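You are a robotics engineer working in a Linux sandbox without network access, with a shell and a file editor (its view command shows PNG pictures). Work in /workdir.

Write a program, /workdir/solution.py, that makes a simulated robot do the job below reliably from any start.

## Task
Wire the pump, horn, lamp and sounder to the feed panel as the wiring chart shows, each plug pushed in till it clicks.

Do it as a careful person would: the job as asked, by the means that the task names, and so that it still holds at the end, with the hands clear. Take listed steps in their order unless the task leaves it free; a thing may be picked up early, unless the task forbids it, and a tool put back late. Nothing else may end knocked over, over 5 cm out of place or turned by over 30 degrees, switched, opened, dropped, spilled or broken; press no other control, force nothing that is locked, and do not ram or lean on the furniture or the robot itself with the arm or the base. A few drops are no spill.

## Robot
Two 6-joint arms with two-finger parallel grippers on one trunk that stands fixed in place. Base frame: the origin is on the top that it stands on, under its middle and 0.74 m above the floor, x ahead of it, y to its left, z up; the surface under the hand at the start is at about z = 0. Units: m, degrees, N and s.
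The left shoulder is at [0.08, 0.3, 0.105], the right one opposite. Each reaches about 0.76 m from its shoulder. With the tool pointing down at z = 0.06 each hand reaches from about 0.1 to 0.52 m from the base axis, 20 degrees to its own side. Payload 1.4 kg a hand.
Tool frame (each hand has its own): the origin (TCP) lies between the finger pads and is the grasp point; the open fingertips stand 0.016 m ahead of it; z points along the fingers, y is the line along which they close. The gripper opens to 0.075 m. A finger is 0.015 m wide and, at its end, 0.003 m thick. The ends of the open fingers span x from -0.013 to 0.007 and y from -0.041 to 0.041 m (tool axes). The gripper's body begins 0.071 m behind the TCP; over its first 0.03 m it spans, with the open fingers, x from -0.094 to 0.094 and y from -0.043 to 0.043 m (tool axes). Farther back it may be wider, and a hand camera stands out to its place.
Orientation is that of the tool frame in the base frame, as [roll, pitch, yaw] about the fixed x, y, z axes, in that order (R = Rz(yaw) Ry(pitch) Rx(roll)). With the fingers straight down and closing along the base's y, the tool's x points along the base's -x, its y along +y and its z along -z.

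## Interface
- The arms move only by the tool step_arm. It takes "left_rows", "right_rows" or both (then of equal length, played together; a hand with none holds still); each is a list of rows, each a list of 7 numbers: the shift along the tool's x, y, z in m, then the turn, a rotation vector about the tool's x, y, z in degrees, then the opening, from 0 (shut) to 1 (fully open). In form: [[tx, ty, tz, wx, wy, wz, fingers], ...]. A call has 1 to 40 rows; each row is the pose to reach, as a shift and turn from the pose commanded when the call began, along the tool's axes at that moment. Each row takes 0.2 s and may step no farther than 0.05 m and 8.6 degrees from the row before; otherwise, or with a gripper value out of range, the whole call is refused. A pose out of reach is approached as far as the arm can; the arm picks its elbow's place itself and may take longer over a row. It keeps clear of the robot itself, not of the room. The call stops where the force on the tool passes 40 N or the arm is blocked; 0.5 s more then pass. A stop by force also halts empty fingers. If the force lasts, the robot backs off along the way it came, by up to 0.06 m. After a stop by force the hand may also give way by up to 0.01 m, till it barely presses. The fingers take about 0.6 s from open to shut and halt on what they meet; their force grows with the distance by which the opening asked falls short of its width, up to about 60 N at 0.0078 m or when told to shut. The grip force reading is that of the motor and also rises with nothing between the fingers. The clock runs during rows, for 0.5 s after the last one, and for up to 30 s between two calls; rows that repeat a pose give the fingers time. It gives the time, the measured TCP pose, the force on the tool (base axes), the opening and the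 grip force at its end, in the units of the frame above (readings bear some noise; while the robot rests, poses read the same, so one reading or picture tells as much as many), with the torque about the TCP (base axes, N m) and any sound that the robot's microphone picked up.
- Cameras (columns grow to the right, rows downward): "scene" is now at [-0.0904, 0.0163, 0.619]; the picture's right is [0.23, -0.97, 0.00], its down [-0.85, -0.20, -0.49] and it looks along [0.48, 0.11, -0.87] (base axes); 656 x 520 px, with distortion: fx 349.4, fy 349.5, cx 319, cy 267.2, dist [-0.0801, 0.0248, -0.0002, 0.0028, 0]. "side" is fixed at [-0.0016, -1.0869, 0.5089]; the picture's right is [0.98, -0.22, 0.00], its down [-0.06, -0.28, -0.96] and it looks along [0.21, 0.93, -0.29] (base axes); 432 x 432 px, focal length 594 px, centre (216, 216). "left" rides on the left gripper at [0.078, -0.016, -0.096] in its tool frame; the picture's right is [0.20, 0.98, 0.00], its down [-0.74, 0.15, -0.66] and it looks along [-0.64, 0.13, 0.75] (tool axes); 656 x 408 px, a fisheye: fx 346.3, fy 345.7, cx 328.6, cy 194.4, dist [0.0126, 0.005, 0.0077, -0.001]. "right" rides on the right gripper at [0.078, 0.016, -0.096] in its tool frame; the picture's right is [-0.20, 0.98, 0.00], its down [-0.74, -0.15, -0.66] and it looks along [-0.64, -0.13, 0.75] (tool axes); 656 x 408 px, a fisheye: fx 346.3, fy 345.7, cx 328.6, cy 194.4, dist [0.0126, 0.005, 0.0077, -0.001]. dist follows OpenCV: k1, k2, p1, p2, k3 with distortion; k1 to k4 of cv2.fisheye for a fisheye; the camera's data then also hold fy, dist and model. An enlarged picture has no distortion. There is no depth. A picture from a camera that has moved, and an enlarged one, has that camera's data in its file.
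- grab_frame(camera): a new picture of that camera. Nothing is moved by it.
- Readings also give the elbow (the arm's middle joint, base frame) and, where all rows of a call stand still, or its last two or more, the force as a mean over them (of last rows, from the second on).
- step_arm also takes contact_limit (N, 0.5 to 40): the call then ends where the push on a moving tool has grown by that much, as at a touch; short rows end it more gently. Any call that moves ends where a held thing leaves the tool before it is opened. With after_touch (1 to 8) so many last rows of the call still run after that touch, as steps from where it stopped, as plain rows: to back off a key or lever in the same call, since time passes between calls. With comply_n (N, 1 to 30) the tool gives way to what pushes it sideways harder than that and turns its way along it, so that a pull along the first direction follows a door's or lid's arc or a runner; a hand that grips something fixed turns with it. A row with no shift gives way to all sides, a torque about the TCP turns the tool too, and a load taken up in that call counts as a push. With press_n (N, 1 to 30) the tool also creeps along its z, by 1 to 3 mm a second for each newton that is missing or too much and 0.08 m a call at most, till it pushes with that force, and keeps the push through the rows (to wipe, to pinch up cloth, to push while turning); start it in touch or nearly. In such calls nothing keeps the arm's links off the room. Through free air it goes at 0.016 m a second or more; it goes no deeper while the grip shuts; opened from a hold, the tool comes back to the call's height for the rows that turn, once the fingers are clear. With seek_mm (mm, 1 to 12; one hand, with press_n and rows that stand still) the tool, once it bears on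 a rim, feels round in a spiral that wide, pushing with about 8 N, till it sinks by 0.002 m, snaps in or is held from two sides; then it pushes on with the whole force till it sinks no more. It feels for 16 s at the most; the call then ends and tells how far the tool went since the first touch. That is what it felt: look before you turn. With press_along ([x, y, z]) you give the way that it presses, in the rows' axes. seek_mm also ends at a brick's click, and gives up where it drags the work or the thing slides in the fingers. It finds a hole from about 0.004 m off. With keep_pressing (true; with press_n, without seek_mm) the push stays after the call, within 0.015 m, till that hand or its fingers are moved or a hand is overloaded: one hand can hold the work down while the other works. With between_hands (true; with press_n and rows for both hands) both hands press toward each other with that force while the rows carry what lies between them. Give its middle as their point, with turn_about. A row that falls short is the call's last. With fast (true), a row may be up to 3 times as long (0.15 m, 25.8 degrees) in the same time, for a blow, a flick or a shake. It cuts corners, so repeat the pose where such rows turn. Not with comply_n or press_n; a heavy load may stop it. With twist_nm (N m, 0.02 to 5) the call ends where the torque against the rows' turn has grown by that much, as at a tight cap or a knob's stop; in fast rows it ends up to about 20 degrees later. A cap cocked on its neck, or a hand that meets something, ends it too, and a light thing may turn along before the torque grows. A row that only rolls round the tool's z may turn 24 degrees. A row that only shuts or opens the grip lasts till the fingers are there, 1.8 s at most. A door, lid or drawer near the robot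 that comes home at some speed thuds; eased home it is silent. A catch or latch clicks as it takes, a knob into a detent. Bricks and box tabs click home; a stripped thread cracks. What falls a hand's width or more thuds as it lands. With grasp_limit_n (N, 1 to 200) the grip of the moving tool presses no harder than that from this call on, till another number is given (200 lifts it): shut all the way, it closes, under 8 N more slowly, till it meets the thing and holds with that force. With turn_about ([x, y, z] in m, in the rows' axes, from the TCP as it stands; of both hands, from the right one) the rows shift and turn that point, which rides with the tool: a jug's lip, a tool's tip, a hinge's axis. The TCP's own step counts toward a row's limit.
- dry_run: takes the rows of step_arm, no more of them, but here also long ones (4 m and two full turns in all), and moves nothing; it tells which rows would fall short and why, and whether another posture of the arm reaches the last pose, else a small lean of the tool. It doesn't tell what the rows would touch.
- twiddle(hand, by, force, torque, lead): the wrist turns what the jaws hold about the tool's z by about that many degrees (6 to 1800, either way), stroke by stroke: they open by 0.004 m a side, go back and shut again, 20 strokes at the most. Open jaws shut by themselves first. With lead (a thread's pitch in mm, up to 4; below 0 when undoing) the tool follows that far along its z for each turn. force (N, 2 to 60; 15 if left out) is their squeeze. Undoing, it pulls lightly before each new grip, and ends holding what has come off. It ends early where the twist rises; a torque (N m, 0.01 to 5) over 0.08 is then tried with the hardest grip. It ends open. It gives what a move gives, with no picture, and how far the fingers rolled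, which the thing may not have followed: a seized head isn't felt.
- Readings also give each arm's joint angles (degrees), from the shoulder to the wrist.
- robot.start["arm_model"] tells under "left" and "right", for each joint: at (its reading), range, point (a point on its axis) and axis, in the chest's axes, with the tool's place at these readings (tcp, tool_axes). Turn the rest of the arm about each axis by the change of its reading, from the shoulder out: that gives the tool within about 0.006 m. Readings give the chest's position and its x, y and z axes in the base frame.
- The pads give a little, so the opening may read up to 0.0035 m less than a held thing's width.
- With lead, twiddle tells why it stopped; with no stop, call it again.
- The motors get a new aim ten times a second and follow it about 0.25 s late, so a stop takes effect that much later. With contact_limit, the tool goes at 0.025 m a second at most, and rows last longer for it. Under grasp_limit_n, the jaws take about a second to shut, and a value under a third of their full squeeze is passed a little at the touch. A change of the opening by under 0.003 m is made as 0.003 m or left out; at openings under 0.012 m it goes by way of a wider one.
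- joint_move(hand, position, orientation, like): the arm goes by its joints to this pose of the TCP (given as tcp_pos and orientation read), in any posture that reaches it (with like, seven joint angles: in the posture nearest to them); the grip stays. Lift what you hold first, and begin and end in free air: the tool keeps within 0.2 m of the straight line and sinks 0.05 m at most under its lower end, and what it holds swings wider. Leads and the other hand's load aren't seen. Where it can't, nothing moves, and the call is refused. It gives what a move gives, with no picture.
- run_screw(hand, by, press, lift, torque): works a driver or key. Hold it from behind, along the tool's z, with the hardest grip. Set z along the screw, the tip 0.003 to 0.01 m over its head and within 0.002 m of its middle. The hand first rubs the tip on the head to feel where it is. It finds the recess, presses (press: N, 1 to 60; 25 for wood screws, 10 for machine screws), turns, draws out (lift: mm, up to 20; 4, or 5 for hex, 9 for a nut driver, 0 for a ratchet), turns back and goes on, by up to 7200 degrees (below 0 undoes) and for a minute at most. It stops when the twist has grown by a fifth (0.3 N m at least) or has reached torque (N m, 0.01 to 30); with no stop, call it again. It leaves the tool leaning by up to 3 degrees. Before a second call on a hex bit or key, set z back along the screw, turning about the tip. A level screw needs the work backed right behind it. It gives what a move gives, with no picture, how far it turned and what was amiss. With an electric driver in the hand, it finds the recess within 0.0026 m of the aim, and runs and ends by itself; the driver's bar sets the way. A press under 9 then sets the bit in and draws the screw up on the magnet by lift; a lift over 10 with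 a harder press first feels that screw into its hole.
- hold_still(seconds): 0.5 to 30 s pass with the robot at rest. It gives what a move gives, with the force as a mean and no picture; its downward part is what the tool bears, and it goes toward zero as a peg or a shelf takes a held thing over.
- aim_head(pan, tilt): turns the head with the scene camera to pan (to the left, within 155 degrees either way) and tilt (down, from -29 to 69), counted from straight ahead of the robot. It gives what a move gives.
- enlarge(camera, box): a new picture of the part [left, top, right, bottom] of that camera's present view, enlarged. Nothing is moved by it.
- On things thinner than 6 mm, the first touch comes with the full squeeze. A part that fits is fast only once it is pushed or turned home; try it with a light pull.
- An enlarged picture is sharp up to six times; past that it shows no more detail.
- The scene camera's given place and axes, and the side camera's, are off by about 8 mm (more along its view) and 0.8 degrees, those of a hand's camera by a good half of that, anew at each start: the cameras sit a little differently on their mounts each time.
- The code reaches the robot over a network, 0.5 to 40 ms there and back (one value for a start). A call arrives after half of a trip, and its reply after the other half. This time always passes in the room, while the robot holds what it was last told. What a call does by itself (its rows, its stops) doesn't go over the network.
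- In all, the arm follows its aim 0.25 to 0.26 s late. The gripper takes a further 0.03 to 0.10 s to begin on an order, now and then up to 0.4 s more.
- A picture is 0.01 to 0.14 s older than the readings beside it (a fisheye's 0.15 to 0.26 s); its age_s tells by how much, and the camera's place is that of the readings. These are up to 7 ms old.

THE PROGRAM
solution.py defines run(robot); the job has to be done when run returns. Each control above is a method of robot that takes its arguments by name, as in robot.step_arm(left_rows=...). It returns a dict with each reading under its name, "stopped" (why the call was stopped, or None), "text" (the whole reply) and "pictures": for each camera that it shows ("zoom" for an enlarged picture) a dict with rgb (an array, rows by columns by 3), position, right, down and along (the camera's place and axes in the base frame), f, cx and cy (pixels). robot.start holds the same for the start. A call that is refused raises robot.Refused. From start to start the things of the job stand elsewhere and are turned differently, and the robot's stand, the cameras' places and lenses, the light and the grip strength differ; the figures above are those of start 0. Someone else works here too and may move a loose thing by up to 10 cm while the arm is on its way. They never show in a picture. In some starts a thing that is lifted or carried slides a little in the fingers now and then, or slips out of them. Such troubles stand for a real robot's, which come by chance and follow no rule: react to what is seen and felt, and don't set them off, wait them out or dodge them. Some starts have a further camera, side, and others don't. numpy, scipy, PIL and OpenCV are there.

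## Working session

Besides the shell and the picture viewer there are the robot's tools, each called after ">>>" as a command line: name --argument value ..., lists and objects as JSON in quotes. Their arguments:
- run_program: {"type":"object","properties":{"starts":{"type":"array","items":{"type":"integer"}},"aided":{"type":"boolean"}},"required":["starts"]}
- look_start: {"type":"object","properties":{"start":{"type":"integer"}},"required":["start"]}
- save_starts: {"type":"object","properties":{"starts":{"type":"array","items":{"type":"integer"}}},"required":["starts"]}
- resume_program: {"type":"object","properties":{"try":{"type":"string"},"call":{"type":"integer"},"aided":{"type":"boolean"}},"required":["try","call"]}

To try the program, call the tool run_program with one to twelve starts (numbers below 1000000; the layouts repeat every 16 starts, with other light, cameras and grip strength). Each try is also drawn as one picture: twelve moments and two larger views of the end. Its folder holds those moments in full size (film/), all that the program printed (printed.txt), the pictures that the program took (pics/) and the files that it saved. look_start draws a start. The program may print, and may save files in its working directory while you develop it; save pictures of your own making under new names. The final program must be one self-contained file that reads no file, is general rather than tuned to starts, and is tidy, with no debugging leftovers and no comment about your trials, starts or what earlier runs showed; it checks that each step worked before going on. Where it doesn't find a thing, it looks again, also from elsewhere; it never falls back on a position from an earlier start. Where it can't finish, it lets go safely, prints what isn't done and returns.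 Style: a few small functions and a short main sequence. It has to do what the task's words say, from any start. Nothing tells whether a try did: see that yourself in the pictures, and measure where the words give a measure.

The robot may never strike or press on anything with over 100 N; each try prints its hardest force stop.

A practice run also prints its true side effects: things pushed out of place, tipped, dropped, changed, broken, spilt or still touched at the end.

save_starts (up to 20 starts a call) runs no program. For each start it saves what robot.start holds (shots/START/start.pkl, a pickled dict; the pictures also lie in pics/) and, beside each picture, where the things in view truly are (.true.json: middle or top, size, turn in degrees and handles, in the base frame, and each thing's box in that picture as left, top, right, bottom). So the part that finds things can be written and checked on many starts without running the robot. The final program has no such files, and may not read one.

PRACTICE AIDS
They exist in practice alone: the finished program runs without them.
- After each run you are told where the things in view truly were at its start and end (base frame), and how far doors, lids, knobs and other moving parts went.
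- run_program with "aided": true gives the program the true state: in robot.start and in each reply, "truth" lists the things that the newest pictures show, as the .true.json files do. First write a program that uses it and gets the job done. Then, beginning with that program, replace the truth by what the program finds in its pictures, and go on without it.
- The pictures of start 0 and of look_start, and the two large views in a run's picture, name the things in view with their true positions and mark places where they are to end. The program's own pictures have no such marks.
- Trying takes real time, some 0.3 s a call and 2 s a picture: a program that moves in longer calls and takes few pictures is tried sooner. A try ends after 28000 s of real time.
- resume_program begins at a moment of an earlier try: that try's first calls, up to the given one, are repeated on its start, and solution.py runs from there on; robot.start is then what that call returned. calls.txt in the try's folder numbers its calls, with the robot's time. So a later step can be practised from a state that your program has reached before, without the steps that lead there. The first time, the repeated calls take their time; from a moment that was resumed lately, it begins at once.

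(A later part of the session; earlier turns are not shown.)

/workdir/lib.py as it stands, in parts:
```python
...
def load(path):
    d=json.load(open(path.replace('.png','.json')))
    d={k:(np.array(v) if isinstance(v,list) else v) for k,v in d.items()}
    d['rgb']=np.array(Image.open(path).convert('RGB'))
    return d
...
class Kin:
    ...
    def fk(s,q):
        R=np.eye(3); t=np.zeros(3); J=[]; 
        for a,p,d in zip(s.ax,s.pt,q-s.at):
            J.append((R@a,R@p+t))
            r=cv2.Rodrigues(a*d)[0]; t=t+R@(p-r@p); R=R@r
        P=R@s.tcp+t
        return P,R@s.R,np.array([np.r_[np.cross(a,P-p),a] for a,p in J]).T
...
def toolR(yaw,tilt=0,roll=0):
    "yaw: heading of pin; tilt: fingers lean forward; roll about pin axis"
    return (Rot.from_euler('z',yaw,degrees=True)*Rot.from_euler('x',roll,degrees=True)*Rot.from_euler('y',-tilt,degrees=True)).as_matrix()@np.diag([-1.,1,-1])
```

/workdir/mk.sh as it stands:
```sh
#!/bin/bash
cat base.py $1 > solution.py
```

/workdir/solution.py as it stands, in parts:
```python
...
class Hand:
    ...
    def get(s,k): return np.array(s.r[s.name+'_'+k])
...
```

```bash
cd /workdir
python - <<'E'
from lib import *
st=pickle.load(open('shots/0/start.pkl','rb'))
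print(st.keys()); 
for k,v in st['pictures'].items(): print(k,{a:(b if a!='rgb' else b.shape) for a,b in v.items()})
print(open('runs/013_start1/pics/013_zoom.json').read())
k=Kin(st['arm_model']['left'],np.array([0,0,.105]))
for q in [(-100,15,85,55,90,0),(-100,15,70,60,90,0),(0,-35,120,65,90,0),(0,-45,125,70,90,0),(0,-40,115,70,90,0),(0,-30,105,10,90,0),(0,-45,120,20,90,0)]:
    P,R,_=k.fk(np.radians(q)); print(q,P,'tilt',180-sum(q[1:4]))
E
```

```text
dict_keys(['stopped', 'text', 'time_s', 'left_tcp_pos', 'left_orientation', 'left_contact_force', 'left_wrist_torque', 'left_finger_gap', 'left_gripper_force', 'left_joint angles', 'left_elbow', 'right_tcp_pos', 'right_orientation', 'right_contact_force', 'right_wrist_torque', 'right_finger_gap', 'right_gripper_force', 'right_joint angles', 'right_elbow', 'chest position', 'chest axes', 'head pan, tilt', 'pictures', 'arm_model'])
scene {'position': array([-0.0904,  0.0163,  0.619 ]), 'right': array([ 0.2285, -0.9735,  0.    ]), 'down': array([-0.846 , -0.1986, -0.4948]), 'along': array([ 0.4817,  0.1131, -0.869 ]), 'f': 349.4, 'cx': 319.0, 'cy': 267.2, 'fy': 349.5, 'dist': array([-0.0801,  0.0248, -0.0002,  0.0028,  0.    ]), 'model': 'radial', 'age_s': 0.045, 'rgb': (520, 656, 3)}
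right {'position': array([ 0.3197, -0.281 ,  0.2259]), 'right': array([0.2104, 0.9776, 0.0095]), 'down': array([ 0.7314, -0.1639,  0.6619]), 'along': array([ 0.6487, -0.1323, -0.7495]), 'f': 346.3, 'cx': 328.6, 'cy': 194.4, 'fy': 345.7, 'dist': array([ 0.0126,  0.005 ,  0.0077, -0.001 ]), 'model': 'fisheye', 'age_s': 0.191, 'rgb': (408, 656, 3)}
left {'position': array([0.3213, 0.2814, 0.2249]), 'right': array([-0.2103,  0.9776, -0.0084]), 'down': array([0.7314, 0.163 , 0.6622]), 'along': array([ 0.6488,  0.1332, -0.7493]), 'f': 346.3, 'cx': 328.6, 'cy': 194.4, 'fy': 345.7, 'dist': array([ 0.0126,  0.005 ,  0.0077, -0.001 ]), 'model': 'fisheye', 'age_s': 0.224, 'rgb': (408, 656, 3)}
side {'position': array([-0.0016, -1.0869,  0.5089]), 'right': array([ 0.9752, -0.2214,  0.    ]), 'down': array([-0.0647, -0.2849, -0.9564]), 'along': array([ 0.2117,  0.9326, -0.2922]), 'f': 593.5, 'cx': 216.0, 'cy': 216.0, 'age_s': 0.038, 'rgb': (432, 432, 3)}
{"position": [-0.0842, 0.0001, 0.6234], "right": [0.0012, -1.0, 0.0], "down": [-0.838, -0.001, -0.5456], "along": [0.5456, 0.0006, -0.838], "f": 631.1, "cx": 614.4, "cy": 202.1, "age_s": 0.037}
(-100, 15, 85, 55, 90, 0) [-0.0097  0.6956  0.1402] tilt 25
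(-100, 15, 70, 60, 90, 0) [-0.0145  0.7224  0.2191] tilt 35
(0, -35, 120, 65, 90, 0) [0.2495 0.3    0.1723] tilt 30
(0, -45, 125, 70, 90, 0) [0.2062 0.3    0.1632] tilt 30
(0, -40, 115, 70, 90, 0) [0.2332 0.3    0.2065] tilt 35
(0, -30, 105, 10, 90, 0) [0.4124 0.3    0.4321] tilt 95
(0, -45, 120, 20, 90, 0) [0.35   0.3    0.3483] tilt 85
```

```bash
mkdir -p /workdir/src && cd /workdir/src && cat > 0_head.py <<'E'
"""Wire the devices to the feed panel as the wiring chart shows.

The head camera reads the chart and surveys the bench. One plug at a time is then picked up and pushed
into its socket, both under the hand's own camera, since the arms' readings alone are too coarse.
Lengths are in metres; angles are in degrees, except joint angles, which are in radians.
"""
import itertools
from dataclasses import dataclass, replace

import cv2
import numpy as np
from scipy.optimize import least_squares, linear_sum_assignment
from scipy.spatial.transform import Rotation

AHEAD, LEFT, UP = np.eye(3)
RANDOM = np.random.default_rng(0)

# Sizes of the parts. A plug is placed by the rear end of its body.
BODY_RADIUS, BODY_LENGTH, PIN_LENGTH = 0.0073, 0.028, 0.010
RELIEF_RADII, RELIEF_LENGTH = (0.0047, 0.0032), 0.012
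LEAD_REACH = 0.38
RING_RADIUS, HOLE_RADIUS, SOCKET_HEIGHT = 0.010, 0.004, 0.035
BLOCK_TOP, FEED_TOP = 0.055, 0.075

# Each colour as (log red/green, log blue/green), measured against the bench's wood.
COLOURS = {"orange": (0.43, -0.68), "grey": (-0.15, 0.21), "brown": (0.28, -0.14), "purple": (0.36, 0.97)}

# The arm. TIP is the corner of the fingertips that comes lowest when the tool is tilted.
TIP = np.array([0.007, 0.0, 0.016])
FULL_GAP = 0.075
STIFFNESS = np.array([400, 400, 400, 10.5, 10.5, 10.5])
PARKED = np.radians([-100, 15, 70, 60, 90, 0])
READY = np.radians([0, -40, 115, 70, 90, 0])
RAISED = np.radians([0, -45, 120, 35, 90, 0])
TILT = 35


class Trouble(Exception):
    """A step did not work out."""


def unit(vector):
    return vector / np.linalg.norm(vector, axis=-1, keepdims=True)


def length(vector):
    return np.linalg.norm(vector, axis=-1)


def turn(axis, degrees):
    return cv2.Rodrigues(np.radians(degrees) * axis)[0]


def bearing(vector):
    return np.degrees(np.arctan2(vector[1], vector[0]))


def tool_axes(heading, tilt=TILT, roll=0):
    """The tool pointing down and `tilt` toward `heading`, then rolled about that heading."""
    return turn(UP, heading) @ turn(AHEAD, roll) @ turn(LEFT, 180 - tilt)


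E
cat > 1_view.py <<'E'
# ---------------------------------------------------------------- pictures

class View:
    """An enlarged (and so undistorted) picture together with its camera."""

    def __init__(self, picture, eye_shift=0.0):
        self.rgb = picture["rgb"]
        self.eye = np.array(picture["position"]) + eye_shift
        self.axes = camera_axes(picture)
        self.focal = picture["f"]
        self.middle = np.array([picture["cx"], picture["cy"]])

    def pixels(self, points):
        local = (points - self.eye) @ self.axes
        return local[..., :2] / np.maximum(local[..., 2:], 0.01) * self.focal + self.middle

    def rays(self, pixels):
        flat = (pixels - self.middle) / self.focal
        return unit(flat @ self.axes[:, :2].T + self.axes[:, 2])

    def at_height(self, pixels, height):
        rays = self.rays(pixels)
        return self.eye + rays * (height - self.eye[2]) / rays[..., 2:]

    def sample(self, image, points):
        """The values of an image where a grid of points in space appears in it; 0 outside."""
        return cv2.remap(image, self.pixels(points).astype(np.float32), None, cv2.INTER_LINEAR)


def camera_axes(picture):
    return np.column_stack([picture[key] for key in ("right", "down", "along")])


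def enlarge(robot, camera, frame, local):
    """Enlarge the part of a camera's frame that holds these points, given in the camera's axes."""
    lens = np.array([[frame["f"], 0, frame["cx"]], [0, frame.get("fy", frame["f"]), frame["cy"]], [0, 0, 1]])
    project = cv2.fisheye.projectPoints if frame.get("model") == "fisheye" else cv2.projectPoints
    pixels = project(local[:, None], np.zeros(3), np.zeros(3), lens, np.array(frame.get("dist", [0.0] * 5)))[0][:, 0]
    size = np.array(frame["rgb"].shape[1::-1])
    low = np.clip(pixels.min(0), 0, size - 60)
    high = np.clip(pixels.max(0), low + 60, size)
    return robot.enlarge(camera=camera, box=[int(v) for v in (*low, *high)])["pictures"]["zoom"]


def corners(low, high):
    return np.array(list(itertools.product(*zip(low, high))), float)


class Head:
    """The scene camera."""

    def __init__(self, robot):
        self.robot = robot
        self.aim(0)

    def aim(self, pan):
        self.robot.aim_head(pan=pan, tilt=57)
        self.frame = self.robot.grab_frame(camera="scene")["pictures"]["scene"]

    def look(self, low, high):
        """A view of the box between two corners."""
        local = (corners(low, high) - self.frame["position"]) @ camera_axes(self.frame)
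        return View(enlarge(self.robot, "scene", self.frame, local))


E
cat > 2_arm.py <<'E'
# ---------------------------------------------------------------- the arms

class Arm:
    """One arm with its kinematics and its camera. A pose is the place of TIP and the tool's axes."""

    def __init__(self, robot, name):
        self.robot, self.name, self.reading = robot, name, robot.start
        model, chest = robot.start["arm_model"][name], np.array(robot.start["chest axes"])
        self.moving = np.ptp(model["range"], axis=1) > 0
        self.rest = np.radians(model["at"])[self.moving]
        self.limits = np.radians(model["range"])[self.moving].T
        self.pivots = np.array(model["point"])[self.moving] @ chest + robot.start["chest position"]
        self.spindles = unit(np.array(model["axis"])[self.moving] @ chest)
        self.rest_axes = Rotation.from_matrix((np.array(model["tool_axes"]) @ chest).T).as_matrix()
        self.rest_tip = np.array(model["tcp"]) @ chest + robot.start["chest position"] + self.rest_axes @ TIP
        self.frame = robot.start["pictures"][name]
        self.eye = (self.frame["position"] - self.tip) @ self.axes
        self.eye_axes = self.axes.T @ camera_axes(self.frame)
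        self.eye_error = np.zeros(3)
        self.opening = min(self.gap / FULL_GAP, 1)

    @property
    def joints(self):
        return np.radians(self.reading[self.name + "_joint angles"])[self.moving]

    @property
    def axes(self):
        return Rotation.from_euler("xyz", self.reading[self.name + "_orientation"], degrees=True).as_matrix()

    @property
    def tip(self):
        return self.reading[self.name + "_tcp_pos"] + self.axes @ TIP

    @property
    def gap(self):
        return self.reading[self.name + "_finger_gap"]

    def forward(self, joints):
        """The pose at these joint angles, and its Jacobian."""
        axes, shift, spindles, pivots = np.eye(3), np.zeros(3), [], []
        for spindle, pivot, angle in zip(self.spindles, self.pivots, joints - self.rest):
            spindles.append(axes @ spindle)
            pivots.append(axes @ pivot + shift)
            axes = axes @ cv2.Rodrigues(spindle * angle)[0]
            shift = pivots[-1] - axes @ pivot
        tip = axes @ self.rest_tip + shift
        return tip, axes @ self.rest_axes, np.hstack([np.cross(spindles, tip - pivots), spindles]).T

    def solve(self, tip, axes, margin=0):
        """Joint angles for a pose that stay `margin` degrees inside their limits, or None."""
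        joints = self.rest.copy()
        joints[0] = np.radians(bearing(tip - 0.2 * axes[:, 2] - self.pivots[0])) * self.spindles[0, 2]
        joints[5] = np.radians((bearing(-axes[:, 0]) - np.degrees(joints[0]) * self.spindles[0, 2] + 180) % 360 - 180)
        joints[5] *= self.spindles[5, 2]
        weights = np.array([1, 1, 1, 0.2, 0.2, 0.2])
        for _ in range(30):
            at, held, jacobian = self.forward(joints)
            error = np.r_[tip - at, cv2.Rodrigues(axes @ held.T)[0][:, 0]]
            if np.abs(error).max() < 1e-4:
                room = min((joints - self.limits[0]).min(), (self.limits[1] - joints).min())
                return joints if room > np.radians(margin) else None
            scaled = jacobian * weights[:, None]
            change = np.linalg.solve(scaled.T @ scaled + 1e-4 * np.eye(6), scaled.T @ (error * weights))
            joints = np.clip(joints + change / max(1, np.abs(change).max() / 0.4), *(self.limits + [[-0.2], [0.2]]))
        return None

    def play(self, poses, start, **options):
        """Command these poses one after the other, taking `start` as the pose commanded now."""
        while poses:
            part, poses = poses[:40], poses[40:]
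            tcp = start[0] - start[1] @ TIP
            rows = [[*((tip - axes @ TIP - tcp) @ start[1]),
                     *Rotation.from_matrix(start[1].T @ axes).as_rotvec(degrees=True), self.opening]
                    for tip, axes, *_ in part]
            self.reading = self.robot.step_arm(**{self.name + "_rows": np.array(rows).tolist()}, **options)
            if self.reading["stopped"]:
                raise Trouble(f"the {self.name} arm was stopped: {self.reading['stopped']}")
            start = part[-1]

    def swing(self, goal, straight=False, pace=0.03):
        """Turn the joints evenly to `goal`; with `straight`, the fingertips keep to a line."""
        now = self.joints
        start, end = self.forward(now), self.forward(goal)
        count = int(max(np.abs(goal - now).max() * 0.45, length(goal - now) * 0.3, length(end[0] - start[0])) / pace) + 1
        poses = []
        for share in np.linspace(0, 1, count + 1)[1:]:
            joints = now + share * (goal - now)
            for _ in range(3 * straight):
                at, _, jacobian = self.forward(joints)
                joints[:3] += np.linalg.solve(jacobian[:3, :3], start[0] + share * (end[0] - start[0]) - at)
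            poses.append(self.forward(joints))
        self.play(poses + [end] * 2, start)
        if length(self.tip - end[0]) > 0.025:
            raise Trouble(f"the {self.name} arm fell short of its aim")

    def go(self, tip, axes, pace=0.03):
        """Bring the fingertips in a straight line to a pose."""
        goal = self.solve(tip, axes)
        if goal is None:
            raise Trouble(f"a pose is out of the {self.name} arm's reach")
        self.swing(goal, True, pace)

    def shift(self, by, pace=0.02):
        """Move the commanded pose without turning it."""
        start, count = (self.tip, self.axes), int(length(by) / pace) + 1
        shares = np.minimum(np.arange(1, count + 2) / count, 1)
        self.play([(start[0] + share * by, start[1]) for share in shares], start)

    def set_gap(self, gap):
        self.opening = gap / FULL_GAP
        self.play([(self.tip, self.axes)], (self.tip, self.axes))

    def look(self, point, radius):
        """A view of everything within `radius` of a point."""
        local = ((point - self.tip) @ self.axes - self.eye - self.eye_error) @ self.eye_axes
        across = unit(np.cross([0, 1, 0], local))
        square = local + radius * np.array([across, -across, np.cross(unit(local), across), np.cross(across, unit(local))])
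        return View(enlarge(self.robot, self.name, self.frame, square), self.axes @ self.eye_error)


E
cd /workdir && cat > mk.sh <<'E'
#!/bin/bash
# ./mk.sh [extra.py] : src/*.py (+ a dev file that overrides run) -> solution.py ; always also -> prog.py for offline tests
cat src/*.py > prog.py
cat prog.py $1 > solution.py
E
cat > d1.py <<'E'

import pickle
def run(robot):
    head=Head(robot); log=[]
    arms=[Arm(robot,n) for n in ('left','right')]
    T=robot.start['truth']; rack=[t for t in T if 'fuse' in t['name'] and 'rack' in t['name']][0]['centre']
    fx,c=rack[0]+0.015,rack[1]+0.515
    for a in arms:
        a.opening=0.8; a.shift(np.array([-0.04,0,0.01])); a.swing(RAISED)
        log.append(('tips',a.name,a.reading,a.look(a.tip,0.05).__dict__))
        a.go(np.array([fx-0.12,c+(0.06 if a.name=='left' else -0.06),0.10]),tool_axes(0))
        log.append(('row',a.name,a.reading,a.look(np.array([fx,c,0.035]),0.14).__dict__))
        a.swing(READY); a.swing(PARKED)
    for y in (0.27,-0.27):
        log.append(('tile',y,None,head.look((0.05,y-0.31,0),(0.47,y+0.31,0.06)).__dict__))
    for y in (0.19,-0.19):
        log.append(('half',y,None,head.look((fx-0.03,c+y-0.2,0),(fx+0.07,c+y+0.2,0.08)).__dict__))
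    log.append(('chart',0,None,head.look((fx+0.1,c-0.24,0.04),(fx+0.24,c+0.24,0.3)).__dict__))
    pickle.dump((fx,c,T,log),open('log.pkl','wb'))
E
./mk.sh d1.py; python - <<'E'
import pickle,numpy as np,time,json,glob
from prog import *
class R: start=pickle.load(open('shots/0/start.pkl','rb'))
import lib
print([t['name'] for t in json.load(open(glob.glob('shots/0/pics/*scene.true.json')[0]))][:60] if 0 else glob.glob('shots/0/*')+glob.glob('shots/0/pics/*')[:8])
print(np.abs(tool_axes(30,35,10)-lib.toolR(30,35,10)).max())
for n in ('left','right'):
    a=Arm(R,n); print(a.forward(a.joints)[0]-a.tip,a.eye+TIP)
    bad=0;t=time.time()
    for i in range(300):
        q=np.radians([RANDOM.uniform(-60,80),RANDOM.uniform(-30,60),RANDOM.uniform(50,130),0,RANDOM.uniform(50,130),RANDOM.uniform(-115,115)]); q[3]=np.radians(RANDOM.uniform(140,200))-q[1]-q[2]
        if abs(q[3])>1.5: continue
        P,X,_=a.forward(q); s=a.solve(P,X)
        if s is None or np.abs(s-q).max()>0.01: bad+=1; print(np.degrees(q).round(),P.round(2))
    print(bad,time.time()-t)
E
```

```text
['shots/0/start.pkl', 'shots/0/pics', 'shots/0/pics/000_scene.png', 'shots/0/pics/000_left.json', 'shots/0/pics/000_left.png', 'shots/0/pics/000_side.true.json', 'shots/0/pics/000_scene.json', 'shots/0/pics/000_scene.true.json', 'shots/0/pics/000_right.true.json', 'shots/0/pics/000_right.png']
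4.440892098500626e-16
[-0.0001 -0.0002 -0.    ] [ 0.0778 -0.0152 -0.0955]
0 0.16186141967773438
[ 0.0002 -0.0003 -0.    ] [ 0.0791  0.0161 -0.096 ]
0 0.1699533462524414
```

```bash
cd /workdir && python - <<'E'
import json
for s in range(16):
    T=json.load(open(f'shots/{s}/pics/000_scene.true.json'))
    T=T if isinstance(T,list) else T[list(T)[0]]
    if s==0: print([t['name'] for t in T]); print([t for t in T if 'plug' in t['name']][0])
    print(s,[t['centre'] for t in T if 'rack' in t['name']])
E
```

```text
Traceback (most recent call last):
  File "<stdin>", line 5, in <module>
TypeError: 'float' object is not iterable
```

```bash
cd /workdir && head -c 700 shots/0/pics/000_scene.true.json; python - <<'E'
import json
for s in range(16):
    T=json.load(open(f'shots/{s}/pics/000_scene.true.json'))
    T=[v for v in T.values() if isinstance(v,list) and v and isinstance(v[0],dict)][0]
    if s==0: print([t['name'] for t in T])
    print(s,[t['centre'] for t in T if 'rack' in t['name']],end=' ')
E
```

```text
{"time_s": 0.0, "things": [{"name": "orange lead", "centre": [0.323, 0.043, 0.003], "corners": [[0.294, -0.177, 0.008], [0.294, -0.177, 0.008], [0.352, 0.263, 0.008], [0.352, 0.263, 0.008]], "top_z": 0.008, "box": [264, 213, 464, 277]}, {"name": "orange plug", "centre": [0.355, 0.285, 0.008], "size": [0.015, 0.015, 0.05], "yaw": -8.0, "tilt": 90, "foot_top_z": [0.0, 0.015], "box": [245, 206, 265, 216]}, {"name": "orange plug", "centre": [0.291, -0.2, 0.008], "size": [0.015, 0.015, 0.05], "yaw": 173.0, "tilt": 90, "foot_top_z": [0.0, 0.015], "box": [463, 274, 489, 286]}, {"name": "grey lead", "centre": [0.177, 0.077, 0.003], "corners": [[0.183, 0.299, 0.008], [0.171, -0.145, 0.008], [0.171, -['orange lead', 'orange plug', 'orange plug', 'grey lead', 'grey plug',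 'grey plug', 'brown lead', 'brown plug', 'brown plug', 'purple lead', 'purple plug', 'purple plug', 'yellow fuse', 'red fuse', 'blue fuse', 'fuse rack']
0 [[0.41, -0.395, 0.011]] 1 [[0.36, -0.445, 0.011]] 2 [[0.41, -0.495, 0.011]] 3 [[0.41, -0.545, 0.011]] 4 [[0.36, -0.495, 0.011]] 5 [[0.41, -0.545, 0.011]] 6 [[0.36, -0.495, 0.011]] 7 [[0.36, -0.495, 0.011]] 8 [[0.31, -0.495, 0.011]] 9 [[0.36, -0.545, 0.011]] 10 [[0.36, -0.395, 0.011]] 11 [[0.41, -0.545, 0.011]] 12 [[0.41, -0.545, 0.011]] 13 [[0.41, -0.545, 0.011]] 14 [[0.31, -0.495, 0.011]] 15 [[0.36, -0.545, 0.011]] 
```

>>> run_program --starts '[0,7,9,11,12,13,14,15]' --aided true

```text
start 0: the program ran to its end; ended at 42 s after 21 calls; force stops 0; side effects: none; picture: runs/014_start0/film.png
truly, at the start (base frame, m): orange lead middle [0.323, 0.043, 0.003]; orange plug middle [0.355, 0.285, 0.008], turned -8.0 degrees; orange plug middle [0.291, -0.2, 0.008], turned 173.0 degrees; grey lead middle [0.177, 0.077, 0.003]; grey plug middle [0.183, 0.322, 0.008], turned -2.0 degrees; grey plug middle [0.17, -0.168, 0.008], turned 179.0 degrees; brown lead middle [0.391, 0.05, 0.003]; brown plug middle [0.398, 0.294, 0.008], turned -2.0 degrees; brown plug middle [0.385, -0.195, 0.008], turned 179.0 degrees; purple lead middle [0.234, 0.084, 0.003]; purple plug middle [0.234, 0.329, 0.008], turned 0.0 degrees; purple plug middle [0.234, -0.16, 0.008], turned -180.0 degrees; yellow fuse middle [0.41, -0.315, 0.022], turned -90.0 degrees; red fuse middle [0.41, -0.355, 0.022], turned -90.0 degrees; blue fuse middle [0.41, -0.395, 0.022], turned -90.0 degrees; fuse rack middle [0.41, -0.395, 0.011], turned 0.0 degrees
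truly, at the end (base frame, m): orange lead middle [0.323, 0.043, 0.003]; orange plug middle [0.355, 0.285, 0.008], turned -8.0 degrees; orange plug middle [0.291, -0.2, 0.008], turned 173.0 degrees; grey lead middle [0.177, 0.077, 0.003]; grey plug middle [0.183, 0.322, 0.008], turned -2.0 degrees; grey plug middle [0.17, -0.168, 0.008], turned 179.0 degrees; brown lead middle [0.391, 0.05, 0.003]; brown plug middle [0.398, 0.294, 0.008], turned -2.0 degrees; brown plug middle [0.385, -0.195, 0.008], turned 179.0 degrees; purple lead middle [0.234, 0.084, 0.003]; purple plug middle [0.234, 0.329, 0.008], turned 0.0 degrees; purple plug middle [0.234, -0.16, 0.008], turned -180.0 degrees; new blue valve middle [0.055, 0.71, 0.013], turned -90.0 degrees; deck wash pump middle [0.172, 0.88, 0.065], turned -90.0 degrees; green scrap tray middle [0.245, 0.69, 0.013], turned -90.0 degrees; white rocker switch middle [0.24, -0.465, 0.017], turned -98.0 degrees

start 7: the program ran to its end; ended at 42 s after 21 calls; force stops 0; side effects: none; picture: runs/014_start7/film.png
truly, at the start (base frame, m): orange lead middle [0.335, 0.022, 0.003]; orange plug middle [0.342, 0.267, 0.008], turned -1.0 degrees; orange plug middle [0.33, -0.223, 0.008], turned -2.0 degrees; grey lead middle [0.128, 0.025, 0.003]; grey plug middle [0.129, 0.27, 0.008], turned 0.0 degrees; grey plug middle [0.127, -0.22, 0.008], turned 180.0 degrees; brown lead middle [0.275, -0.013, 0.003]; brown plug middle [0.291, 0.231, 0.008], turned -4.0 degrees; brown plug middle [0.258, -0.257, 0.008], turned 176.0 degrees; purple lead middle [0.283, 0.124, 0.004]; purple plug middle [0.278, 0.368, 0.007], turned -1.0 degrees; purple plug middle [0.339, -0.11, 0.007], turned -155.0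 degrees; yellow fuse middle [0.36, -0.415, 0.022], turned -90.0 degrees; red fuse middle [0.36, -0.455, 0.022], turned -90.0 degrees; blue fuse middle [0.36, -0.495, 0.022], turned -90.0 degrees; fuse rack middle [0.36, -0.495, 0.011], turned 0.0 degrees
truly, at the end (base frame, m): orange lead middle [0.335, 0.022, 0.003]; orange plug middle [0.342, 0.267, 0.008], turned -1.0 degrees; orange plug middle [0.33, -0.223, 0.008], turned -2.0 degrees; grey lead middle [0.128, 0.025, 0.003]; grey plug middle [0.129, 0.27, 0.008], turned 0.0 degrees; grey plug middle [0.127, -0.22, 0.008], turned 180.0 degrees; brown lead middle [0.275, -0.013, 0.003]; brown plug middle [0.291, 0.231, 0.008], turned -4.0 degrees; brown plug middle [0.258, -0.257, 0.008], turned 176.0 degrees; purple lead middle [0.283, 0.124, 0.004]; purple plug middle [0.278, 0.368, 0.007], turned -1.0 degrees; purple plug middle [0.339, -0.11, 0.007], turned -155.0 degrees; deck wash pump middle [0.122, 0.78, 0.065], turned -90.0 degrees; new blue valve middle [0.005, 0.61, 0.013], turned -90.0 degrees; new red valve middle [0.075, 0.61, 0.013], turned -90.0 degrees; white rocker switch middle [0.19, -0.565, 0.017], turned -98.0 degrees

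start 9: the program ran to its end; ended at 43 s after 21 calls; force stops 0; side effects: none; picture: runs/014_start9/film.png
truly, at the start (base frame, m): orange lead middle [0.231, -0.131, 0.003]; orange plug middle [0.221, 0.113, 0.008], turned 2.0 degrees; orange plug middle [0.241, -0.376, 0.008], turned -178.0 degrees; grey lead middle [0.148, -0.087, 0.003]; grey plug middle [0.166, 0.157, 0.008], turned -4.0 degrees; grey plug middle [0.131, -0.331, 0.008], turned 176.0 degrees; brown lead middle [0.34, 0.026, 0.003]; brown plug middle [0.344, 0.271, 0.008], turned -1.0 degrees; brown plug middle [0.337, -0.219, 0.008], turned 179.0 degrees; purple lead middle [0.275, -0.029, 0.003]; purple plug middle [0.259, 0.215, 0.008], turned 4.0 degrees; purple plug middle [0.293, -0.273, 0.008], turned -176.0 degrees; yellow fuse middle [0.36, -0.465, 0.022], turned -90.0 degrees; red fuse middle [0.36, -0.505, 0.022], turned -90.0 degrees; blue fuse middle [0.36, -0.545, 0.022], turned -90.0 degrees; fuse rack middle [0.36, -0.545, 0.011], turned 0.0 degrees
truly, at the end (base frame, m): orange lead middle [0.231, -0.131, 0.003]; orange plug middle [0.221, 0.113, 0.008], turned 2.0 degrees; orange plug middle [0.241, -0.376, 0.008], turned -178.0 degrees; grey lead middle [0.148, -0.087, 0.003]; grey plug middle [0.166, 0.157, 0.008], turned -4.0 degrees; grey plug middle [0.131, -0.331, 0.008], turned 176.0 degrees; brown lead middle [0.34, 0.026, 0.003]; brown plug middle [0.344, 0.271, 0.008], turned -1.0 degrees; brown plug middle [0.337, -0.219, 0.008], turned 179.0 degrees; purple lead middle [0.275, -0.029, 0.003]; purple plug middle [0.259, 0.215, 0.008], turned 4.0 degrees; purple plug middle [0.293, -0.273, 0.008], turned -176.0 degrees; deck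 wash pump middle [0.122, 0.73, 0.065], turned -90.0 degrees; new blue valve middle [0.005, 0.56, 0.013], turned -90.0 degrees; new red valve middle [0.075, 0.56, 0.013], turned -90.0 degrees; white rocker switch middle [0.19, -0.615, 0.017], turned -98.0 degrees

start 11: the program ran to its end; ended at 41 s after 21 calls; force stops 0; side effects: none; picture: runs/014_start11/film.png
truly, at the start (base frame, m): orange lead middle [0.386, -0.003, 0.003]; orange plug middle [0.377, 0.242, 0.008], turned 2.0 degrees; orange plug middle [0.396, -0.248, 0.008], turned -178.0 degrees; grey lead middle [0.205, -0.022, 0.003]; grey plug middle [0.212, 0.221, 0.008], turned 2.0 degrees; grey plug middle [0.232, -0.264, 0.008], turned -166.0 degrees; brown lead middle [0.35, -0.009, 0.003]; brown plug middle [0.344, 0.235, 0.008], turned 1.0 degrees; brown plug middle [0.356, -0.254, 0.008], turned -179.0 degrees; purple lead middle [0.203, -0.1, 0.005]; purple plug middle [0.261, 0.137, 0.007], turned 170.0 degrees; purple plug middle [0.167, -0.34, 0.007], turned 2.0 degrees; yellow fuse middle [0.41, -0.465, 0.022], turned -90.0 degrees; red fuse middle [0.41, -0.505, 0.022], turned -90.0 degrees; blue fuse middle [0.41, -0.545, 0.022], turned -90.0 degrees; fuse rack middle [0.41, -0.545, 0.011], turned 0.0 degrees
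truly, at the end (base frame, m): orange lead middle [0.386, -0.003, 0.003]; orange plug middle [0.377, 0.242, 0.008], turned 2.0 degrees; orange plug middle [0.396, -0.248, 0.008], turned -178.0 degrees; grey lead middle [0.205, -0.022, 0.003]; grey plug middle [0.212, 0.221, 0.008], turned 2.0 degrees; grey plug middle [0.232, -0.264, 0.008], turned -166.0 degrees; brown lead middle [0.35, -0.009, 0.003]; brown plug middle [0.344, 0.235, 0.008], turned 1.0 degrees; brown plug middle [0.356, -0.254, 0.008], turned -179.0 degrees; purple lead middle [0.203, -0.1, 0.005]; purple plug middle [0.261, 0.137, 0.007], turned 170.0 degrees; purple plug middle [0.167, -0.34, 0.007], turned 2.0 degrees; deck wash pump middle [0.172, 0.73, 0.065], turned -90.0 degrees; new blue valve middle [0.055, 0.56, 0.013], turned -90.0 degrees; black pump head middle [0.125, 0.9, 0.02], turned 0.0 degrees; white rocker switch middle [0.24, -0.615, 0.017], turned -98.0 degrees

start 12: the program ran to its end; ended at 42 s after 21 calls; force stops 0; side effects: none; picture: runs/014_start12/film.png
truly, at the start (base frame, m): orange lead middle [0.332, -0.133, 0.003]; orange plug middle [0.366, 0.109, 0.008], turned -9.0 degrees; orange plug middle [0.297, -0.376, 0.008], turned 174.0 degrees; grey lead middle [0.171, -0.031, 0.003]; grey plug middle [0.173, 0.214, 0.008], turned 0.0 degrees; grey plug middle [0.169, -0.276, 0.008], turned 180.0 degrees; brown lead middle [0.358, 0.057, 0.004]; brown plug middle [0.369, 0.3, 0.007], turned -4.0 degrees; brown plug middle [0.406, -0.177, 0.007], turned -154.0 degrees; purple lead middle [0.232, -0.081, 0.003]; purple plug middle [0.252, 0.163, 0.008], turned -5.0 degrees; purple plug middle [0.212, -0.325, 0.008], turned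 175.0 degrees; yellow fuse middle [0.41, -0.465, 0.022], turned -90.0 degrees; red fuse middle [0.41, -0.505, 0.022], turned -90.0 degrees; blue fuse middle [0.41, -0.545, 0.022], turned -90.0 degrees; fuse rack middle [0.41, -0.545, 0.011], turned 0.0 degrees
truly, at the end (base frame, m): orange lead middle [0.332, -0.133, 0.003]; orange plug middle [0.366, 0.109, 0.008], turned -9.0 degrees; orange plug middle [0.297, -0.376, 0.008], turned 174.0 degrees; grey lead middle [0.171, -0.031, 0.003]; grey plug middle [0.173, 0.214, 0.008], turned 0.0 degrees; grey plug middle [0.169, -0.276, 0.008], turned 180.0 degrees; brown lead middle [0.358, 0.057, 0.004]; brown plug middle [0.369, 0.3, 0.007], turned -4.0 degrees; brown plug middle [0.406, -0.177, 0.007], turned -154.0 degrees; purple lead middle [0.232, -0.081, 0.003]; purple plug middle [0.252, 0.163, 0.008], turned -5.0 degrees; purple plug middle [0.212, -0.325, 0.008], turned 175.0 degrees; deck wash pump middle [0.172, 0.73, 0.065], turned -90.0 degrees; new blue valve middle [0.055, 0.56, 0.013], turned -90.0 degrees; white rocker switch middle [0.24, -0.615, 0.017], turned -98.0 degrees; blue rocker switch middle [0.24, -0.557, 0.017], turned -94.0 degrees

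start 13: the program ran to its end; ended at 42 s after 21 calls; force stops 0; side effects: none; picture: runs/014_start13/film.png
truly, at the start (base frame, m): orange lead middle [0.388, -0.134, 0.003]; orange plug middle [0.376, 0.111, 0.008], turned 3.0 degrees; orange plug middle [0.4, -0.378, 0.008], turned -177.0 degrees; grey lead middle [0.165, 0.017, 0.003]; grey plug middle [0.196, 0.26, 0.008], turned -7.0 degrees; grey plug middle [0.135, -0.226, 0.008], turned 173.0 degrees; brown lead middle [0.352, -0.043, 0.003]; brown plug middle [0.333, 0.201, 0.008], turned 4.0 degrees; brown plug middle [0.372, -0.287, 0.008], turned 5.0 degrees; purple lead middle [0.336, 0.089, 0.004]; purple plug middle [0.298, 0.33, 0.007], turned 8.0 degrees; purple plug middle [0.411, -0.142, 0.007], turned -156.0 degrees; yellow fuse middle [0.41, -0.465, 0.022], turned -90.0 degrees; red fuse middle [0.41, -0.505, 0.022], turned -90.0 degrees; blue fuse middle [0.41, -0.545, 0.022], turned -90.0 degrees; fuse rack middle [0.41, -0.545, 0.011], turned 0.0 degrees
truly, at the end (base frame, m): orange lead middle [0.388, -0.134, 0.003]; orange plug middle [0.376, 0.111, 0.008], turned 3.0 degrees; orange plug middle [0.4, -0.378, 0.008], turned -177.0 degrees; grey lead middle [0.165, 0.017, 0.003]; grey plug middle [0.196, 0.26, 0.008], turned -7.0 degrees; grey plug middle [0.135, -0.226, 0.008], turned 173.0 degrees; brown lead middle [0.352, -0.043, 0.003]; brown plug middle [0.333, 0.201, 0.008], turned 4.0 degrees; brown plug middle [0.372, -0.287, 0.008], turned 5.0 degrees; purple lead middle [0.336, 0.089, 0.004]; purple plug middle [0.298, 0.33, 0.007], turned 8.0 degrees; purple plug middle [0.411, -0.142, 0.007], turned -156.0 degrees; deck wash pump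 middle [0.172, 0.73, 0.065], turned -90.0 degrees; new blue valve middle [0.055, 0.56, 0.013], turned -90.0 degrees; white rocker switch middle [0.24, -0.615, 0.017], turned -98.0 degrees; blue rocker switch middle [0.24, -0.557, 0.017], turned -94.0 degrees

start 14: the program ran to its end; ended at 44 s after 21 calls; force stops 0; side effects: none; picture: runs/014_start14/film.png
truly, at the start (base frame, m): orange lead middle [0.3, 0.022, 0.015]; orange plug middle [0.295, 0.265, 0.007], turned -180.0 degrees; orange plug middle [0.33, -0.213, 0.062], turned -37.0 degrees; grey lead middle [0.131, -0.091, 0.003]; grey plug middle [0.097, 0.151, 0.008], turned 8.0 degrees; grey plug middle [0.166, -0.333, 0.008], turned -172.0 degrees; brown lead middle [0.27, -0.095, 0.003]; brown plug middle [0.237, 0.148, 0.008], turned 7.0 degrees; brown plug middle [0.304, -0.337, 0.008], turned 5.0 degrees; purple lead middle [0.165, 0.114, 0.003]; purple plug middle [0.172, 0.358, 0.008], turned -2.0 degrees; purple plug middle [0.158, -0.131, 0.008], turned 178.0 degrees; yellow fuse middle [0.31, -0.415, 0.022], turned -90.0 degrees; red fuse middle [0.31, -0.455, 0.022], turned -90.0 degrees; blue fuse middle [0.31, -0.495, 0.022], turned -90.0 degrees; fuse rack middle [0.31, -0.495, 0.011], turned 0.0 degrees
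truly, at the end (base frame, m): orange lead middle [0.3, 0.022, 0.015]; orange plug middle [0.295, 0.265, 0.007], turned -180.0 degrees; orange plug middle [0.33, -0.213, 0.062], turned -37.0 degrees; grey lead middle [0.131, -0.091, 0.003]; grey plug middle [0.097, 0.151, 0.008], turned 8.0 degrees; grey plug middle [0.166, -0.333, 0.008], turned -172.0 degrees; brown lead middle [0.27, -0.095, 0.003]; brown plug middle [0.237, 0.148, 0.008], turned 7.0 degrees; brown plug middle [0.304, -0.337, 0.008], turned 5.0 degrees; purple lead middle [0.165, 0.114, 0.003]; purple plug middle [0.172, 0.358, 0.008], turned -2.0 degrees; purple plug middle [0.158, -0.131, 0.008], turned 178.0 degrees; deck wash pump middle [0.072, 0.78, 0.065], turned -90.0 degrees; new red valve middle [0.025, 0.61, 0.013], turned -90.0 degrees; new blue valve middle [-0.045, 0.61, 0.013], turned -90.0 degrees; green scrap tray middle [0.145, 0.59, 0.013], turned -90.0 degrees

start 15: the program ran to its end; ended at 43 s after 21 calls; force stops 0; side effects: none; picture: runs/014_start15/film.png
truly, at the start (base frame, m): orange lead middle [0.27, 0.074, 0.003]; orange plug middle [0.281, 0.319, 0.008], turned -2.0 degrees; orange plug middle [0.261, -0.17, 0.008], turned 178.0 degrees; grey lead middle [0.132, 0.011, 0.003]; grey plug middle [0.14, 0.256, 0.008], turned -2.0 degrees; grey plug middle [0.125, -0.233, 0.008], turned 178.0 degrees; brown lead middle [0.299, -0.146, 0.003]; brown plug middle [0.342, 0.095, 0.008], turned -10.0 degrees; brown plug middle [0.256, -0.387, 0.008], turned 170.0 degrees; purple lead middle [0.226, 0.026, 0.003]; purple plug middle [0.232, 0.271, 0.008], turned -1.0 degrees; purple plug middle [0.22, -0.218, 0.008], turned 178.0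 degrees; yellow fuse middle [0.36, -0.465, 0.022], turned -90.0 degrees; red fuse middle [0.36, -0.505, 0.022], turned -90.0 degrees; blue fuse middle [0.36, -0.545, 0.022], turned -90.0 degrees; fuse rack middle [0.36, -0.545, 0.011], turned 0.0 degrees
truly, at the end (base frame, m): orange lead middle [0.27, 0.074, 0.003]; orange plug middle [0.281, 0.319, 0.008], turned -2.0 degrees; orange plug middle [0.261, -0.17, 0.008], turned 178.0 degrees; grey lead middle [0.132, 0.011, 0.003]; grey plug middle [0.14, 0.256, 0.008], turned -2.0 degrees; grey plug middle [0.125, -0.233, 0.008], turned 178.0 degrees; brown lead middle [0.299, -0.146, 0.003]; brown plug middle [0.342, 0.095, 0.008], turned -10.0 degrees; brown plug middle [0.256, -0.387, 0.008], turned 170.0 degrees; purple lead middle [0.226, 0.026, 0.003]; purple plug middle [0.232, 0.271, 0.008], turned -1.0 degrees; purple plug middle [0.22, -0.218, 0.008], turned 178.0 degrees; deck wash pump middle [0.122, 0.73, 0.065], turned -90.0 degrees; new blue valve middle [0.005, 0.56, 0.013], turned -90.0 degrees; new red valve middle [0.075, 0.56, 0.013], turned -90.0 degrees; white rocker switch middle [0.19, -0.615, 0.017], turned -98.0 degrees
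```

```bash
cd /workdir && cat > dv.py <<'E'
import pickle, numpy as np, cv2, glob, json, time
from PIL import Image
import prog
from prog import *
np.set_printoptions(precision=4,suppress=True,linewidth=170)
def asview(d):
    v=View.__new__(View); v.__dict__.update(d); return v
def sheet(ims,out,cols,scale=1):
    ims=[cv2.resize(np.ascontiguousarray(i).astype(np.uint8),None,fx=scale,fy=scale,interpolation=cv2.INTER_AREA) for i in ims]
    ims=[np.dstack([i]*3) if i.ndim==2 else i for i in ims]
    h=max(i.shape[0] for i in ims); w=max(i.shape[1] for i in ims); M=np.zeros((h*((len(ims)+cols-1)//cols),w*cols,3),np.uint8)
    for k,i in enumerate(ims): M[(k//cols)*h:(k//cols)*h+i.shape[0],(k%cols)*w:(k%cols)*w+i.shape[1]]=i
    Image.fromarray(M).save(out)
def d14(s):
    fx,c,T,log=pickle.load(open(f'runs/014_start{s}/log.pkl','rb')); return fx,c,T,[(a,b,r,asview(v)) for a,b,r,v in log]
S14=[0,7,9,11,12,13,14,15]
def zview(path):
    d=json.load(open(path.replace('.png','.json'))); d['rgb']=np.array(Image.open(path).convert('RGB')); return View(d)
def truth0(s):
    return json.load(open(f'shots/{s%16}/pics/000_scene.true.json'))['things']
E
python - <<'E'
from dv import *
L=d14(14)[3]; M=d14(13)[3]
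sheet([l[3].rgb for l in L[:4]]+[l[3].rgb for l in M[:4]],'pics/a.png',4,0.5)
sheet([L[7][3].rgb,M[7][3].rgb,L[6][3].rgb,L[8][3].rgb],'pics/b.png',2,1)
E
```

```text
(no output)
```

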